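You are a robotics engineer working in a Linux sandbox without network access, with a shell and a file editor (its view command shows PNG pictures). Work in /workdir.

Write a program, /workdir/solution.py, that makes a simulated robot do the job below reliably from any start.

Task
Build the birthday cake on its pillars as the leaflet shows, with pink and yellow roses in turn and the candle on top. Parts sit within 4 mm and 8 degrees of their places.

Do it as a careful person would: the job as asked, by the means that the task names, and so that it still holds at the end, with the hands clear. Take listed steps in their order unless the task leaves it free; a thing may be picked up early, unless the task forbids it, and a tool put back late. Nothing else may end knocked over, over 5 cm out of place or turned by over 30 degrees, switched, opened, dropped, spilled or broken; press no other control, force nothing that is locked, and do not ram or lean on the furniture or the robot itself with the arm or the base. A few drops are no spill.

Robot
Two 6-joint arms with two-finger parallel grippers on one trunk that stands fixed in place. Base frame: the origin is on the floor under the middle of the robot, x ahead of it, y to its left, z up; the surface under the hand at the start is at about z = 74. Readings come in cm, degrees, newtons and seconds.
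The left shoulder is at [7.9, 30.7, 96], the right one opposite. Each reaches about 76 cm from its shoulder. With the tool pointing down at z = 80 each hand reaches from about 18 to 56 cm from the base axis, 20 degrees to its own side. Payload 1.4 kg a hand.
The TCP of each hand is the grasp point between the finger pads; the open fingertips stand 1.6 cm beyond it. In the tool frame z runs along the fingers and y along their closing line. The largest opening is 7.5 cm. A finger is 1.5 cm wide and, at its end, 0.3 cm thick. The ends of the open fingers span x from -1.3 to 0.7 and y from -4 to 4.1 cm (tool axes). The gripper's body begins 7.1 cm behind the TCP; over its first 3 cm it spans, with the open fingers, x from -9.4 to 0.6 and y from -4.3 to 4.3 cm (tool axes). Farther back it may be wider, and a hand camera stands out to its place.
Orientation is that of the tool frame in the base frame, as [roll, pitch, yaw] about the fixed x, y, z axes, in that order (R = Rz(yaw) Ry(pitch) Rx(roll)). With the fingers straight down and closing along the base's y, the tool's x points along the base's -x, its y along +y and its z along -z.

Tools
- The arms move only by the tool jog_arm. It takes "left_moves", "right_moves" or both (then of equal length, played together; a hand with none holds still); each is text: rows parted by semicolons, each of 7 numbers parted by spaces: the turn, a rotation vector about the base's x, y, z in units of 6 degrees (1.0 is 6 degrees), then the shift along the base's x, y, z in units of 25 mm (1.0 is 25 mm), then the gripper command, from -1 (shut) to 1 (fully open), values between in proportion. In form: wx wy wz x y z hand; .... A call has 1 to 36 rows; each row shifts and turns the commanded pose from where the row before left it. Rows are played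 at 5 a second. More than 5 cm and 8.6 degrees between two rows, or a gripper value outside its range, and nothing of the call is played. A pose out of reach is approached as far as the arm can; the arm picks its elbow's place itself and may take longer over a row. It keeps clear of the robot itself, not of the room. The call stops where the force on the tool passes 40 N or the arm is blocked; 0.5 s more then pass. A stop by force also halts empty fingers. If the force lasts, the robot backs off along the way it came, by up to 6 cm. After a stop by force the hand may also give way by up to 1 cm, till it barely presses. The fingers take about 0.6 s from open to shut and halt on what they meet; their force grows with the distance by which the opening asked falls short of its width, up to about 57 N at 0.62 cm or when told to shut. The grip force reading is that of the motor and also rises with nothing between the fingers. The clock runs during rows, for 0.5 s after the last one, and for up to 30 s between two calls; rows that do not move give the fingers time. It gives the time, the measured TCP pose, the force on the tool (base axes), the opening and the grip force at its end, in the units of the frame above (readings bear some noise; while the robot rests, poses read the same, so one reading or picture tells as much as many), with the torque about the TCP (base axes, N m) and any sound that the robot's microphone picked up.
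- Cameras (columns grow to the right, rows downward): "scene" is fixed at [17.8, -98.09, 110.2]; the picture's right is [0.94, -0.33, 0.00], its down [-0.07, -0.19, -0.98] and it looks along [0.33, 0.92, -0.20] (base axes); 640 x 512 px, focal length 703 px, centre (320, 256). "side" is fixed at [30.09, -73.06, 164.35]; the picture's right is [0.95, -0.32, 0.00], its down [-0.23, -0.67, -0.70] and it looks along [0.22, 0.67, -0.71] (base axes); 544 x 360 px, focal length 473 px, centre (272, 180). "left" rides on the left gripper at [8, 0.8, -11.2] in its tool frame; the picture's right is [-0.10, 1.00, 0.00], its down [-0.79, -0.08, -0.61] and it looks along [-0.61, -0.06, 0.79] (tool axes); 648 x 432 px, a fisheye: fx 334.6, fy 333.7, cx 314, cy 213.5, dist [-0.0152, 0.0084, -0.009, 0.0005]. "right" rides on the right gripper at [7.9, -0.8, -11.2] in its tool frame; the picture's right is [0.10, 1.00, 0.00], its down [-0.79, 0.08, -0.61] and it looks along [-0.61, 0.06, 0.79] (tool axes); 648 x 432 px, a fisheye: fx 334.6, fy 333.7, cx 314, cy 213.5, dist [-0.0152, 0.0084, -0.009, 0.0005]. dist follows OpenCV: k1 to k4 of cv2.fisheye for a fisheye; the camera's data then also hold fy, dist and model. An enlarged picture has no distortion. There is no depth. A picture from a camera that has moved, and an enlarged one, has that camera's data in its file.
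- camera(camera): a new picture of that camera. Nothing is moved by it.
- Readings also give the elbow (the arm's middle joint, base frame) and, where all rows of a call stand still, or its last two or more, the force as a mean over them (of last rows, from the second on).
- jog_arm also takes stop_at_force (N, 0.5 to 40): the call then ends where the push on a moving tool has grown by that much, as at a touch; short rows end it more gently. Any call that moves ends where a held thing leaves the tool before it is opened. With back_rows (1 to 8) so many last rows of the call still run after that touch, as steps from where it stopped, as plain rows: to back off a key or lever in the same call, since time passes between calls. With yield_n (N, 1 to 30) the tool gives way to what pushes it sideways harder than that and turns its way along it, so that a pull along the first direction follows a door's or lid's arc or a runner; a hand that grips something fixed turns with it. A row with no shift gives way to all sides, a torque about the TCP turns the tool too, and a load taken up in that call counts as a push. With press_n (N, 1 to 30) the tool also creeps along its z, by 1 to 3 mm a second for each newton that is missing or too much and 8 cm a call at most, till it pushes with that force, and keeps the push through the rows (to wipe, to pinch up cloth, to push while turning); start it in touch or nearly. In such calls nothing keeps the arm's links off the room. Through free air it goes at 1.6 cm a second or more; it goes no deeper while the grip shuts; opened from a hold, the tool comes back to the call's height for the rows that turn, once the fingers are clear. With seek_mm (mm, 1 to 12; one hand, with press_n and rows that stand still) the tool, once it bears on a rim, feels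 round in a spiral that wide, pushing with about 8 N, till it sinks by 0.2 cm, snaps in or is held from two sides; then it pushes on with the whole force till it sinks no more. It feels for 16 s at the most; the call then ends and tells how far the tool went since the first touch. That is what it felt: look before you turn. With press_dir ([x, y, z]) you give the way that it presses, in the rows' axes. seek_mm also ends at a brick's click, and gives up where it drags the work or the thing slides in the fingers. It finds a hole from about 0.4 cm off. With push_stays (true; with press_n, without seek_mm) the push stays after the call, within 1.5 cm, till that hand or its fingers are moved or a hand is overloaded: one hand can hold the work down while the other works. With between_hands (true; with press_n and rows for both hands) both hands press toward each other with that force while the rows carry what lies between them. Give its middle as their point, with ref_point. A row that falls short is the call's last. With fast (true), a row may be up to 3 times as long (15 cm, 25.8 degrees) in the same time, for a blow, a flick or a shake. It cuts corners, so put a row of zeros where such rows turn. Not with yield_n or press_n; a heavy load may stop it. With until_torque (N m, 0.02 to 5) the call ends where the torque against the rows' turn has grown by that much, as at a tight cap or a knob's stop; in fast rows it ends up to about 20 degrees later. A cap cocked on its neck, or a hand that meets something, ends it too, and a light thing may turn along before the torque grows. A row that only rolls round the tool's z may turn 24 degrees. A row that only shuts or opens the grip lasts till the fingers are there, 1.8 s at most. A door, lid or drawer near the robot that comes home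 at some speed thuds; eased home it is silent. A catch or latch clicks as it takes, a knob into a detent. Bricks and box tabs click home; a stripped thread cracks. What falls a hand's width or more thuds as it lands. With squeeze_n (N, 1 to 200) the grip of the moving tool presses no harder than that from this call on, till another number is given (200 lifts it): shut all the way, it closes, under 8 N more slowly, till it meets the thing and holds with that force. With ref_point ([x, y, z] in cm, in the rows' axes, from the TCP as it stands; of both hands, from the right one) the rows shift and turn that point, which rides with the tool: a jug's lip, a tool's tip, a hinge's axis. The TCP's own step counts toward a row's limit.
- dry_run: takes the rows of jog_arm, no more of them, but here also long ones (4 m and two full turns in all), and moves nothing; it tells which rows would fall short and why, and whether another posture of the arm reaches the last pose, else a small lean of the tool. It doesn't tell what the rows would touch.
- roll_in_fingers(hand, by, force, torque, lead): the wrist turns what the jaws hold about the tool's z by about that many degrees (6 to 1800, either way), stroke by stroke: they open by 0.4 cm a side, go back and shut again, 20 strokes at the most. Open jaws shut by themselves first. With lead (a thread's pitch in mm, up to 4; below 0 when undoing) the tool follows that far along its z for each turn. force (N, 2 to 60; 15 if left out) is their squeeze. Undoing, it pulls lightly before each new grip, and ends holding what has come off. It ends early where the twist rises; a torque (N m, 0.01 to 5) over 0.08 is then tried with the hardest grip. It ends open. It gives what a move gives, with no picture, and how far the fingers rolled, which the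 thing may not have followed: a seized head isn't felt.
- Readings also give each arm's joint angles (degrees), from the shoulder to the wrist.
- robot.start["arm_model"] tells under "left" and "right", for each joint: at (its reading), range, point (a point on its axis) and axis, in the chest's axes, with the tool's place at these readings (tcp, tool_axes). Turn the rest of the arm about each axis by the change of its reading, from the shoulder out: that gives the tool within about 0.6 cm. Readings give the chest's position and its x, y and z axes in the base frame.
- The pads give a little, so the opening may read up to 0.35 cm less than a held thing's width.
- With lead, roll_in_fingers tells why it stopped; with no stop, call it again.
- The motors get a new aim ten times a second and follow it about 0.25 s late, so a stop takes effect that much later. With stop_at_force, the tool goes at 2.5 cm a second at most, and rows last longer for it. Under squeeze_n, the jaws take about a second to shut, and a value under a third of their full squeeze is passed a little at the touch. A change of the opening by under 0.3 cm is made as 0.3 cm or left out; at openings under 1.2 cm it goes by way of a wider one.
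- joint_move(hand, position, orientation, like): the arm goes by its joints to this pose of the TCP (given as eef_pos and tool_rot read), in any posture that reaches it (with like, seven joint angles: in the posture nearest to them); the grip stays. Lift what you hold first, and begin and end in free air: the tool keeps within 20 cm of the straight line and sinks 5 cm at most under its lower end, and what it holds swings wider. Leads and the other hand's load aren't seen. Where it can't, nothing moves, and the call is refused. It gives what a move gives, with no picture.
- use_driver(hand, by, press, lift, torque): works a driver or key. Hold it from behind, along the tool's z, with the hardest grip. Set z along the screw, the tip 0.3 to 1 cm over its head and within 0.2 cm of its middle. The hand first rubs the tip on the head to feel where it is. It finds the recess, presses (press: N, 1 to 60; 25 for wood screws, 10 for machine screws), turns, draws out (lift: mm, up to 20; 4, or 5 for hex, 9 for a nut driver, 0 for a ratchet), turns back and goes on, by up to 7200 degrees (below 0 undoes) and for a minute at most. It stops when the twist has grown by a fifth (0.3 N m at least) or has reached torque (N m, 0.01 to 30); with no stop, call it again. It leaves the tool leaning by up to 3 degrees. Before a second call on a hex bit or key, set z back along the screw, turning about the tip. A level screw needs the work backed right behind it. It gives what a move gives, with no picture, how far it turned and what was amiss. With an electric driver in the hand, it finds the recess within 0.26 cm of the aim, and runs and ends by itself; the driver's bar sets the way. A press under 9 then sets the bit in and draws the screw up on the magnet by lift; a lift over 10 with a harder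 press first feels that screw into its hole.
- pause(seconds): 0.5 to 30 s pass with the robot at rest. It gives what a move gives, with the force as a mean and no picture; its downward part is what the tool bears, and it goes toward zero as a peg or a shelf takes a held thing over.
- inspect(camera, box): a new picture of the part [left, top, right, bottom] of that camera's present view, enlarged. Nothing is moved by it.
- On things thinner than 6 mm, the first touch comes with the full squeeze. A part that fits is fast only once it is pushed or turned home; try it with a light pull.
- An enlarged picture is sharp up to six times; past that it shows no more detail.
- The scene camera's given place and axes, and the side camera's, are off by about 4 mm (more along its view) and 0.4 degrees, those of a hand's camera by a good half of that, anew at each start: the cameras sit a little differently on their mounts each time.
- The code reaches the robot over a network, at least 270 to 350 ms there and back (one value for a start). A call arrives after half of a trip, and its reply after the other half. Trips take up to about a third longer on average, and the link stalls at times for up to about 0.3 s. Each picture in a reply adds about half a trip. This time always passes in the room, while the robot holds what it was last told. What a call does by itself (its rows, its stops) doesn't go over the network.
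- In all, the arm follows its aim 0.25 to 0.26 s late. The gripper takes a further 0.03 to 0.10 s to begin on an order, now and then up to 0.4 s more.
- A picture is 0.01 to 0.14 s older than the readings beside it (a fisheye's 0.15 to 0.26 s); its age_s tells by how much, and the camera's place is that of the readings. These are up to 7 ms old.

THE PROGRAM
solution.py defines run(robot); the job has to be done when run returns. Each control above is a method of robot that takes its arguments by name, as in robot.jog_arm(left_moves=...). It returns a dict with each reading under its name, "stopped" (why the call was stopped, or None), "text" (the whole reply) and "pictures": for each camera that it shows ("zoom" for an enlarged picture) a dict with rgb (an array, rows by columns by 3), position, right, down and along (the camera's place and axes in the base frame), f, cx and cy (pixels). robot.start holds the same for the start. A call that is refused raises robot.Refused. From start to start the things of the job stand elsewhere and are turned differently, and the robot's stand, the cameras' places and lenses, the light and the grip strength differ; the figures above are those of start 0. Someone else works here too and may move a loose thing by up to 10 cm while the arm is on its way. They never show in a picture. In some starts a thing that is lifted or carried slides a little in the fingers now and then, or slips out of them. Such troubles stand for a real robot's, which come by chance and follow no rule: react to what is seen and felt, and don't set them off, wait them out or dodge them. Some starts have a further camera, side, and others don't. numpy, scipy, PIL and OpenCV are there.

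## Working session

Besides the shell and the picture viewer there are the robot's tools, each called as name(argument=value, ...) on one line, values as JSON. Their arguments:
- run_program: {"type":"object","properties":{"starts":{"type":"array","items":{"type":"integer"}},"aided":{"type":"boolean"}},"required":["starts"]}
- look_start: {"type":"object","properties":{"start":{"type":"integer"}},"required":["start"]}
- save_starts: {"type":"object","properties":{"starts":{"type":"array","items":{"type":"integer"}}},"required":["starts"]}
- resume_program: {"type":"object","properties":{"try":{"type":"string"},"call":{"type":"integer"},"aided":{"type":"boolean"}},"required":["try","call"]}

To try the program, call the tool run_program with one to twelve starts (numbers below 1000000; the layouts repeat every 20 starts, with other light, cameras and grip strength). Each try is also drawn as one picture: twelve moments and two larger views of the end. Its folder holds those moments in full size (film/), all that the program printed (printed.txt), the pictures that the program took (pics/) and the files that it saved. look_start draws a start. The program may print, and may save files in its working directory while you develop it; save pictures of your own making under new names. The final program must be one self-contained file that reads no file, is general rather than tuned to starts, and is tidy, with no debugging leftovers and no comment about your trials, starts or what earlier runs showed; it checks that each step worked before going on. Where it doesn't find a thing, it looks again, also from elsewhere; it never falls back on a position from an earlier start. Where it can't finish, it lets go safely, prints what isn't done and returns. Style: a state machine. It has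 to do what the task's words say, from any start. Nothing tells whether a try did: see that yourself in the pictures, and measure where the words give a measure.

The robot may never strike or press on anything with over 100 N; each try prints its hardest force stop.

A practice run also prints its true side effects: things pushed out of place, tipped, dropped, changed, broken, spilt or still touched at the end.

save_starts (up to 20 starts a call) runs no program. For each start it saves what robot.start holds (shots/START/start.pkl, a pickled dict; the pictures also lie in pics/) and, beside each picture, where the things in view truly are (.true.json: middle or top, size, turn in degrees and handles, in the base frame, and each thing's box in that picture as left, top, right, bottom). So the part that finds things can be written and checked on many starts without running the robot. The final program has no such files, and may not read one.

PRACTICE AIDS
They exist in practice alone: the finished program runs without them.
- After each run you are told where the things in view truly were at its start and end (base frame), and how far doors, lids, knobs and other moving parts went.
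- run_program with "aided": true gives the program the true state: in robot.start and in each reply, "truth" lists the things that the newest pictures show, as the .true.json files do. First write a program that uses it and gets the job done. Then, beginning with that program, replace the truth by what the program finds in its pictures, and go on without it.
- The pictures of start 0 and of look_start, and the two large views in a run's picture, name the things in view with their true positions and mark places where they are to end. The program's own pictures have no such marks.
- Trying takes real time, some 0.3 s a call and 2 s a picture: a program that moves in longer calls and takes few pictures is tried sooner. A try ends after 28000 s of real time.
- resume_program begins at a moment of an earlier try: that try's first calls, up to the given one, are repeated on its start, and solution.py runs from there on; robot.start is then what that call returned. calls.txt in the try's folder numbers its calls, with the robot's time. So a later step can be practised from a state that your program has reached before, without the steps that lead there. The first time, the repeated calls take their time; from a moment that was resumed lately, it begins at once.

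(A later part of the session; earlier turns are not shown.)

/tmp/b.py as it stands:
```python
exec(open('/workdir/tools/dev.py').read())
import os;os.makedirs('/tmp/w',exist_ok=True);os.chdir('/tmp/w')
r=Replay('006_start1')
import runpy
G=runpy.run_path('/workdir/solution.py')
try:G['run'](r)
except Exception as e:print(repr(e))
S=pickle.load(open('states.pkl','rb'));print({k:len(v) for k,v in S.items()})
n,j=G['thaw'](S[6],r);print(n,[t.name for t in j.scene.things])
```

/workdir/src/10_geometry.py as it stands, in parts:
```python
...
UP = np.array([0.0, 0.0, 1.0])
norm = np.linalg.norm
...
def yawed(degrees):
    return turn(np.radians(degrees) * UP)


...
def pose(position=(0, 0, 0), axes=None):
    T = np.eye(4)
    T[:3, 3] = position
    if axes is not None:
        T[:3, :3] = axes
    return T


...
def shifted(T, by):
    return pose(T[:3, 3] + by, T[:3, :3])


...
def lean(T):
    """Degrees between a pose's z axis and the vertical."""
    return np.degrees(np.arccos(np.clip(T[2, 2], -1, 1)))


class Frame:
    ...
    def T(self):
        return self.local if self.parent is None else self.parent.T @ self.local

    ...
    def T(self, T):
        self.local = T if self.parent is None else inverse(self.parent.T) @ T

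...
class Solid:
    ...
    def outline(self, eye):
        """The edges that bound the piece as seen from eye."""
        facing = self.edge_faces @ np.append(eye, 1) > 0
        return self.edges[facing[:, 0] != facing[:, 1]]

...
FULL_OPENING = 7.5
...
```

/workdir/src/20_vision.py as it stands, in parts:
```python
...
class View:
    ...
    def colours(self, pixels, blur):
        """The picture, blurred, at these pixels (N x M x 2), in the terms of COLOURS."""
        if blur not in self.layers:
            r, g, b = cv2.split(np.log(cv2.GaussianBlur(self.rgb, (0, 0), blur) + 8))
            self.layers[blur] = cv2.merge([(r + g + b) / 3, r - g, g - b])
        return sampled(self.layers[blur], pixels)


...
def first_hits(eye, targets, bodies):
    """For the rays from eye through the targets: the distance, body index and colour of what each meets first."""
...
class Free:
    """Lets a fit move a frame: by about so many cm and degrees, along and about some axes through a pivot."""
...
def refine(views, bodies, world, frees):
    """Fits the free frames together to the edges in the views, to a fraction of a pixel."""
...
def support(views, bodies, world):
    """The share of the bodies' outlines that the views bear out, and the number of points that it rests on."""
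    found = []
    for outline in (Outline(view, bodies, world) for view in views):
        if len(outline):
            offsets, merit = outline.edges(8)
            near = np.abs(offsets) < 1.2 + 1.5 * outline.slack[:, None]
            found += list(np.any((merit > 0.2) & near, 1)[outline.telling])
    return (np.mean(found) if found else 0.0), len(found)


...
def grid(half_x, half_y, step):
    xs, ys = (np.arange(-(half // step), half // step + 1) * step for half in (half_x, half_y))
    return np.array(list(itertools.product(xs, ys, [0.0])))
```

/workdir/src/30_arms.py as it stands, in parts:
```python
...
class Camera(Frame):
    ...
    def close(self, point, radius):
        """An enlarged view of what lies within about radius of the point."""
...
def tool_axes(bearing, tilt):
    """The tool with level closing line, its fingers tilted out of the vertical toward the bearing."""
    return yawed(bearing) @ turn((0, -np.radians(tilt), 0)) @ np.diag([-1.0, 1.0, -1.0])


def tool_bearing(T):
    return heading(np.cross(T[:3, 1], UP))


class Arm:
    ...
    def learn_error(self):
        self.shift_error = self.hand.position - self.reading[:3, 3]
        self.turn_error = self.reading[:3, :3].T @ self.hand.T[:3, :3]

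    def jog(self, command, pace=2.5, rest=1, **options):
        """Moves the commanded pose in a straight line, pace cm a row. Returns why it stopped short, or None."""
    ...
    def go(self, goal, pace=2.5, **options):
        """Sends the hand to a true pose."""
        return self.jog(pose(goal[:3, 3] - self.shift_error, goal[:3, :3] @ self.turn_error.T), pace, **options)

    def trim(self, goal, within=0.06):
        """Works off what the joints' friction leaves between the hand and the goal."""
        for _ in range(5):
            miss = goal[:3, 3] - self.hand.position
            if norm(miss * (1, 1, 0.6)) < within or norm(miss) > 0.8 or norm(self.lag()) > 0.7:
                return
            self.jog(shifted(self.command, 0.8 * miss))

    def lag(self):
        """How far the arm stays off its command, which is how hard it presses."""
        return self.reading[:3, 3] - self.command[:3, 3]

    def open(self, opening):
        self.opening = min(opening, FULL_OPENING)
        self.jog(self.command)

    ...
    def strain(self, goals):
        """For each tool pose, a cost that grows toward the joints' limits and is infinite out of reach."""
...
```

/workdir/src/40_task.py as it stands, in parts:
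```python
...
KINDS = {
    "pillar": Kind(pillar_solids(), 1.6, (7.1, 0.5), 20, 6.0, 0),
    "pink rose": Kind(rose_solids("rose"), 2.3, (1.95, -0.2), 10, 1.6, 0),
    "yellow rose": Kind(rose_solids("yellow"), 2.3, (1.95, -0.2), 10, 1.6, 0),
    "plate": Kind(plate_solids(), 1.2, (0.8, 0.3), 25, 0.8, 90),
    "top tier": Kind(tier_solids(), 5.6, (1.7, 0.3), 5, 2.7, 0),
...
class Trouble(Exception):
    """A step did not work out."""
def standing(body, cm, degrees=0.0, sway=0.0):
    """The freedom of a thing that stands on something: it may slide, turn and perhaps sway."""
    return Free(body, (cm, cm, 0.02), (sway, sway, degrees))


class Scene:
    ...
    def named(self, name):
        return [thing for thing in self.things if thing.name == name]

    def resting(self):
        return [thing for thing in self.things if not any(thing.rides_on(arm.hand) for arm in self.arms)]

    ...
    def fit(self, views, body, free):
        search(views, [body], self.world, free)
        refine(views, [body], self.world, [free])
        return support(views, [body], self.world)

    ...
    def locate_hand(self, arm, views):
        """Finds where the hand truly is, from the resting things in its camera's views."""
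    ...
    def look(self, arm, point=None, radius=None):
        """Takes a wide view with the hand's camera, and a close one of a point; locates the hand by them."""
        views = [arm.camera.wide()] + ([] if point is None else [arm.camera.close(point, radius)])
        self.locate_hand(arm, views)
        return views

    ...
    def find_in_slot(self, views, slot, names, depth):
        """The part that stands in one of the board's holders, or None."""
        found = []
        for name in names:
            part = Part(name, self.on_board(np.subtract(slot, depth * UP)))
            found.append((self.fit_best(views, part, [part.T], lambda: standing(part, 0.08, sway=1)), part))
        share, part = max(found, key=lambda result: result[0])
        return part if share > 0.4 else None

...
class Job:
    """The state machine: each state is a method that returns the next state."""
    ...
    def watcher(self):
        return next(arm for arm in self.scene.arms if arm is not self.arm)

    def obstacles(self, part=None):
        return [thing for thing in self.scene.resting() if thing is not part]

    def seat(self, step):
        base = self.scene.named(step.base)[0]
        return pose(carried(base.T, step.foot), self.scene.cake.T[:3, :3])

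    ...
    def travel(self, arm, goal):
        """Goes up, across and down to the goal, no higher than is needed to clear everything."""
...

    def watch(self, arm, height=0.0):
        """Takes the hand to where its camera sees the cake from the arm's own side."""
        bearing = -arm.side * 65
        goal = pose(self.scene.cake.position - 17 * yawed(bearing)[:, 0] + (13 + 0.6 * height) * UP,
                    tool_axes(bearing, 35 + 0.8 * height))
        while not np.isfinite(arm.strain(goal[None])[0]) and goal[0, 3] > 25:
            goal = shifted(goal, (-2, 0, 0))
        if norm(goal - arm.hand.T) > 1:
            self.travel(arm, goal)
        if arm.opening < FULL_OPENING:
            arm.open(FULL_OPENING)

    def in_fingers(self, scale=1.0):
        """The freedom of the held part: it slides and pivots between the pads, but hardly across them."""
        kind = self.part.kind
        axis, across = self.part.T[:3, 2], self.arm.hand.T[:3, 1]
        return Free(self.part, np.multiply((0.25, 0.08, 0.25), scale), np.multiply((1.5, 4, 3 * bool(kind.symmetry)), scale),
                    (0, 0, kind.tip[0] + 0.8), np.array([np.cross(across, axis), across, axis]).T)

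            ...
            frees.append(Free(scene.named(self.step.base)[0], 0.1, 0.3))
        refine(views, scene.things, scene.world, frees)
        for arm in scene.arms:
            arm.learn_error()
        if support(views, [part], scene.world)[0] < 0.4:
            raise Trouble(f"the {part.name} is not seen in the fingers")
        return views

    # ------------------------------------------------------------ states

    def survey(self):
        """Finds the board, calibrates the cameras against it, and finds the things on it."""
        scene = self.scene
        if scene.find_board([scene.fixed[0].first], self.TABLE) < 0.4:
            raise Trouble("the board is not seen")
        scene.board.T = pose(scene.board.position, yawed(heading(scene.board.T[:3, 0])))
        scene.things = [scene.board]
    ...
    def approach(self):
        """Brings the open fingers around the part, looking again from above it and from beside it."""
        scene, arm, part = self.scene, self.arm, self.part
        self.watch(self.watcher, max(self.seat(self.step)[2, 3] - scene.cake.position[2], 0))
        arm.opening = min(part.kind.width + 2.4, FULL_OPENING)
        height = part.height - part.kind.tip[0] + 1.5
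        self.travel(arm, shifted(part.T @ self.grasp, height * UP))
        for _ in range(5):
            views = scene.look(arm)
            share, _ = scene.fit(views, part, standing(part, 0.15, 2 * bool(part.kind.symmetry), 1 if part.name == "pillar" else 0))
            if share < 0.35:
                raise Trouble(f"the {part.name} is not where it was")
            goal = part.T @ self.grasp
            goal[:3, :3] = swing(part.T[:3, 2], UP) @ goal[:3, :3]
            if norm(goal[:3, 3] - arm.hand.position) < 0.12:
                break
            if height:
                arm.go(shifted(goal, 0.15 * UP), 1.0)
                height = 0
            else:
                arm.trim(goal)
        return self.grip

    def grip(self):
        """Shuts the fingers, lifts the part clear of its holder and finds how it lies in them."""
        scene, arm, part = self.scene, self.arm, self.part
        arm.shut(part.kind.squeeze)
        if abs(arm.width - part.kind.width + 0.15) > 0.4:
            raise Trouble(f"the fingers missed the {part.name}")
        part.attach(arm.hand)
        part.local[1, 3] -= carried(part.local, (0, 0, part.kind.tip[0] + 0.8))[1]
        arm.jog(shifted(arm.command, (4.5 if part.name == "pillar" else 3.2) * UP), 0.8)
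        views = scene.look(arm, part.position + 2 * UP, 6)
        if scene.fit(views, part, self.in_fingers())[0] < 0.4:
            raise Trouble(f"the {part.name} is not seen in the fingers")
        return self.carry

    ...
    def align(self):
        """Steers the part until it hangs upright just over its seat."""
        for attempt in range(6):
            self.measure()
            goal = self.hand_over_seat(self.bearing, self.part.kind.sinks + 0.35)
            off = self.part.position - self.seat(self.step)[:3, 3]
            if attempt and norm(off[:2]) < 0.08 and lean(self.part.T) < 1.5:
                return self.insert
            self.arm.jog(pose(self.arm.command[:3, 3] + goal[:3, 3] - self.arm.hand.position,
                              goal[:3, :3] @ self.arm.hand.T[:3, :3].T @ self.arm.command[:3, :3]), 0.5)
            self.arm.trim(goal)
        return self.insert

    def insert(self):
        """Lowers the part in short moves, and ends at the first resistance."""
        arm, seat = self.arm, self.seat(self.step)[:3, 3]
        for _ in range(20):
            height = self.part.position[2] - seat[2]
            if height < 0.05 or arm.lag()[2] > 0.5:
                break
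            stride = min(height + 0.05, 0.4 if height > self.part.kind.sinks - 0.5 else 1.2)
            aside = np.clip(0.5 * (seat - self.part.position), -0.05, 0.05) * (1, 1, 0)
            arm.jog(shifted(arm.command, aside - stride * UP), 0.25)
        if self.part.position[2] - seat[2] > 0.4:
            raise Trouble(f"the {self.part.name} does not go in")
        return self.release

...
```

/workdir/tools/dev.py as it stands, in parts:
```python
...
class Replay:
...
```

View /tmp/o.png

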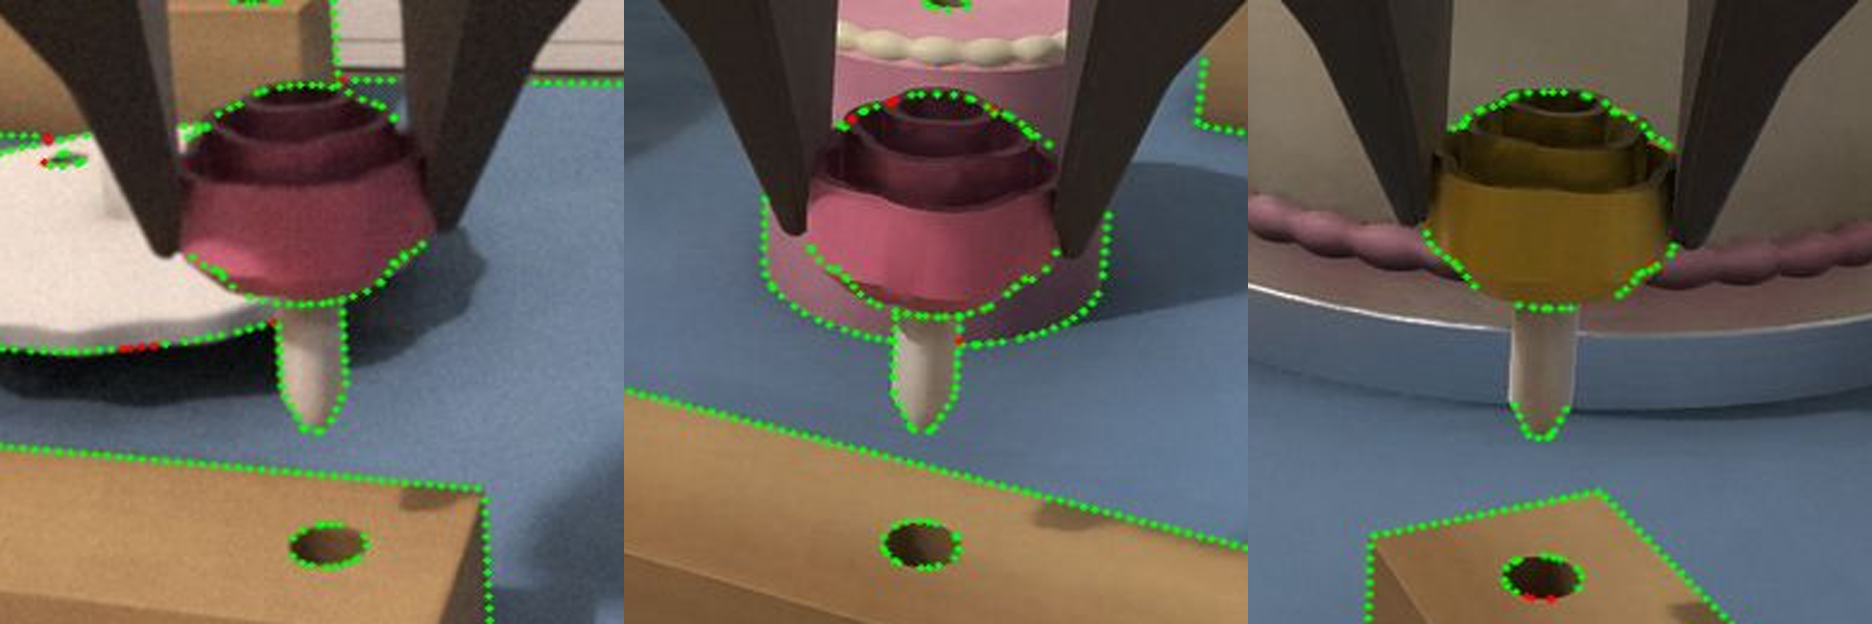

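```bash
cd /workdir && cat > tools/ed.py <<'E'
def sub(f,a,b,n=1):
    f={'g':'/workdir/src/10_geometry.py','v':'/workdir/src/20_vision.py','a':'/workdir/src/30_arms.py','t':'/workdir/src/40_task.py','d':'/workdir/src/90_dev.py','s':'/workdir/src/35_scene.py'}.get(f,f)
    s=open(f).read();assert a in s,(f,a);assert n==0 or s.count(a)==n,(s.count(a),a);open(f,'w').write(s.replace(a,b))
def between(f,a,z,b):
    f={'g':'/workdir/src/10_geometry.py','v':'/workdir/src/20_vision.py','a':'/workdir/src/30_arms.py','t':'/workdir/src/40_task.py','d':'/workdir/src/90_dev.py','s':'/workdir/src/35_scene.py'}.get(f,f)
    s=open(f).read();i=s.index(a);j=s.index(z,i+1);open(f,'w').write(s[:i]+b+s[j:])
E
python3 - <<'E'
exec(open('/workdir/tools/ed.py').read())
sub('v','''            found += list(np.any((merit > 0.2) & near, 1)[outline.telling])
''','''            seen = np.any((merit > 0.2) & near, 1)
            # White may show no edge before an unknown backdrop, but it never looks as warm as wood.
            warm = outline.view.colours((outline.pixels - 2.5 * outline.normals)[:, None], 1.5)[:, 0, 1:].sum(1) > 0.25
            found += list(seen[outline.telling | seen | warm])
''')
between('a','    def trim(','    def lag(','''    def steer(self, goal, pace=0.5, within=0.07):
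        """Moves a short way to a true pose, and works off what the joints' friction leaves of it."""
        self.jog(pose(self.command[:3, 3] + goal[:3, 3] - self.hand.position,
                      goal[:3, :3] @ self.hand.T[:3, :3].T @ self.command[:3, :3]), pace)
        for _ in range(6):
            miss = goal[:3, 3] - self.hand.position
            if norm(miss * (1, 1, 0.5)) < within or norm(miss) > 0.8 or norm(self.lag()) > 0.8:
                return
            self.jog(shifted(self.command, 0.5 * miss), rest=0)

''')
between('t','    def watch(','    def in_fingers(','''    def watch(self, arm, target):
        """Takes the hand to where its camera sees a point on the cake well, from the arm's own side."""
        cake = self.scene.cake.position
        height = max(target[2] - cake[2], 0)
        goals, costs = [], []
        for azimuth, aside in itertools.product(range(90, 30, -5), (0, 10, 20)):
            eye = cake - 30 * yawed(-arm.side * azimuth)[:, 0] + (16 + 0.5 * height) * UP
            axes = tool_axes(-arm.side * (azimuth - aside), 40 + 0.8 * height)
            goals.append(pose(eye - axes @ arm.camera.local[:3, 3], axes))
            spots = target + grid(0.6, 0.6, 0.6) + 0.5 * UP
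            hidden = np.mean(first_hits(eye, spots, self.obstacles())[0] < norm(spots - eye, axis=1) - 1.5)
            costs.append(2 * hidden + 0.02 * abs(azimuth - 70) + 0.01 * aside)
        goal = goals[np.argmin(costs + arm.strain(np.array(goals)))]
        if norm(goal - arm.hand.T) > 1:
            self.travel(arm, goal)
        if arm.opening < FULL_OPENING:
            arm.open(FULL_OPENING)

''')
between('t','    def in_fingers(','    # ------------------------------------------------------------ states','''    def in_fingers(self, scale):
        """The freedom of the held part: it slides and pivots between the pads, but hardly across them."""
        kind = self.part.kind
        axis, across = self.part.T[:3, 2], self.arm.hand.T[:3, 1]
        return Free(self.part, (0.07 * scale, 0.04, 0.07 * scale), (0.5, 0.7 * scale, 0.7 * scale * bool(kind.symmetry)),
                    (0, 0, kind.tip[0] + 0.8), np.array([np.cross(across, axis), across, axis]).T)

    def find_held(self, views):
        """Finds how the part lies in the fingers: as it was gripped, unless the views show that it has slid."""
        part, results = self.part, []
        for scale, handicap in ((1, 0.0), (5, 0.06), (15, 0.1)):
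            part.local = self.gripped
            share, _ = self.scene.fit(views, part, self.in_fingers(scale))
            results.append((share - handicap, scale, part.local))
            if share > 0.9:
                break
        share, scale, part.local = max(results, key=lambda result: result[0])
        if share < 0.4:
            raise Trouble(f"the {part.name} is not seen in the fingers")
        if scale > 1:
            self.gripped = part.local

    def measure(self):
        """Finds the held part and its seat together, in the views of both hands."""
        scene, part = self.scene, self.part
        target = part.position + UP
        views = scene.look(self.arm, target, 7) + [self.watcher.camera.close(target, 9.5)]
        scene.locate_hand(self.watcher, views[2:])
        frees = [standing(scene.cake, 0.1, 0.5)] + [Free(arm.hand, 0.3, 1) for arm in scene.arms]
        if self.step.base != "cake":
            frees.append(Free(scene.named(self.step.base)[0], 0.1, 0.3))
        refine(views, scene.resting(), scene.world, frees)
        self.find_held(views[1:])
        refine(views, scene.things, scene.world, frees + [self.in_fingers(0.7)])
        for arm in scene.arms:
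            arm.learn_error()
        return views

''')
between('t','        self.watch(self.watcher, max','    def grip(','''        self.watch(self.watcher, self.seat(self.step)[:3, 3] + part.kind.sinks * UP)
        arm.opening = min(part.kind.width + 2.4, FULL_OPENING)
        self.travel(arm, shifted(part.T @ self.grasp, (part.height - part.kind.tip[0] + 1.5) * UP))
        for _ in range(5):
            views = scene.look(arm)
            share, _ = scene.fit(views, part, standing(part, 0.08, 2 * bool(part.kind.symmetry)))
            if share < 0.35:
                raise Trouble(f"the {part.name} is not where it was")
            goal = part.T @ self.grasp
            if norm(goal[:3, 3] - arm.hand.position) < 0.6:
                arm.steer(goal, within=0.1)
                return self.grip
            arm.go(shifted(goal, 0.2 * UP), 1.0)
        raise Trouble(f"the fingers do not get around the {part.name}")

''')
sub('t','''        arm.jog(shifted(arm.command, (4.5 if part.name == "pillar" else 3.2) * UP), 0.8)
        views = scene.look(arm, part.position + 2 * UP, 6)
        if scene.fit(views, part, self.in_fingers())[0] < 0.4:
            raise Trouble(f"the {part.name} is not seen in the fingers")
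''','''        self.gripped = part.local
        arm.jog(shifted(arm.command, (4.5 if part.name == "pillar" else 3.2) * UP), 0.8)
        self.find_held([arm.camera.close(part.position + 2 * UP, 6)])
''')
between('t','            if attempt and norm(off','    def insert(','''            settled = attempt and norm(off[:2]) < 0.2 and lean(self.part.T) < 1.5
            if norm(off[:2]) > 0.07 or not settled:
                self.arm.steer(goal)
            if settled:
                break
        return self.insert

''')
sub('t','''        for _ in range(20):
            height''','''        for _ in range(20):
            height''')
sub('t','''            if height < 0.05 or''','''            if height < 0.12 or''')
sub('t','standing(part, 0.08, sway=1)','standing(part, 0.08)')
E
tools/build.sh; python3 /tmp/b.py >/dev/null; grep pillar /tmp/w/log.txt | cut -c1-100; tail -5 /tmp/w/log.txt; cat > /tmp/a.py <<'E'
exec(open('/workdir/tools/dev.py').read())
for n in (2,3,4):
    r=Replay(f'007_start{n}');j=Job(r);j.survey();print(len(j.scene.things))
j.travel=lambda arm,g:print(arm.name,g[:3,3],tool_bearing(g),(g@arm.camera.local)[:3,3],arm.strain(g[None]))
s=j.scene
for p,st in zip(s.named('pillar'),j.steps):p.T=j.seat(st)
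for st in j.steps[4:]:
    t=j.seat(st)[:3,3]+KINDS[st.name].sinks*UP;print(t,end=' ');j.watch(s.arms[int(t[1]>0.1)],t)
E
python3 /tmp/a.py
```

```text
1283 solution.py
    best pillar [65.53 23.22 74.37] yaw -0.0 lean 0.0 share 0.80 est-true [ 0.23  0.22 -0.38] tilt 0
    best pillar [65.53 29.2  74.36] yaw -0.0 lean 0.0 share 0.84 est-true [ 0.23  0.2  -0.39] tilt 0
    best pillar [ 65.64 -22.82  74.37] yaw -0.0 lean 0.0 share 0.82 est-true [ 0.34  0.18 -0.38] til
    best pillar [ 65.59 -28.89  74.37] yaw -0.0 lean 0.0 share 0.83 est-true [ 0.29  0.11 -0.38] til
APPROACH t=5.7 call=6 cpu=12 pillar [ 2.4  2.4 -6. ] left bearing -22 tilt 22
  File "/workdir/solution.py", line 1201, in f
    o = getattr(s._r, name)(**kw)
  File "<string>", line 32, in f
AssertionError: (9, 'camera', 'jog_arm')

15
15
15
[58.96  3.22 81.85] right [ 42.   -12.25  94.4 ] 50.00000000000001 [ 34.22 -22.91  97.85] [0.05]
[48.04  3.22 81.85] right [ 46.91 -15.44  94.4 ] 70.0 [ 43.24 -28.12  97.85] [0.01]
[53.5  -6.23 81.85] left [51.27 16.21 94.41] -85.0 [50.89 29.95 97.85] [0.09]
[58.96 -3.08 81.85] left [51.27 16.21 94.41] -85.0 [50.89 29.95 97.85] [0.09]
[48.04 -3.08 81.85] left [47.16 15.08 94.41] -70.0 [43.24 28.26 97.85] [0.01]
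[53.5   6.37 81.85] right [ 53.44 -16.87  94.4 ] 75.0 [ 50.89 -29.82  97.85] [0.08]
[53.5   0.07 87.15] left [47.24 14.88 98.09] -70.0 [ 43.24  28.26 100.5 ] [0.01]
[55.58 22.09 78.96] right [ 45.58 -14.81  94.4 ] 65.0 [ 40.82 -27.12  97.85] [0.02]
[ 55.52 -18.97  79.14] left [44.65 13.75 94.41] -59.99999999999999 [38.5  26.05 97.85] [0.02]
```

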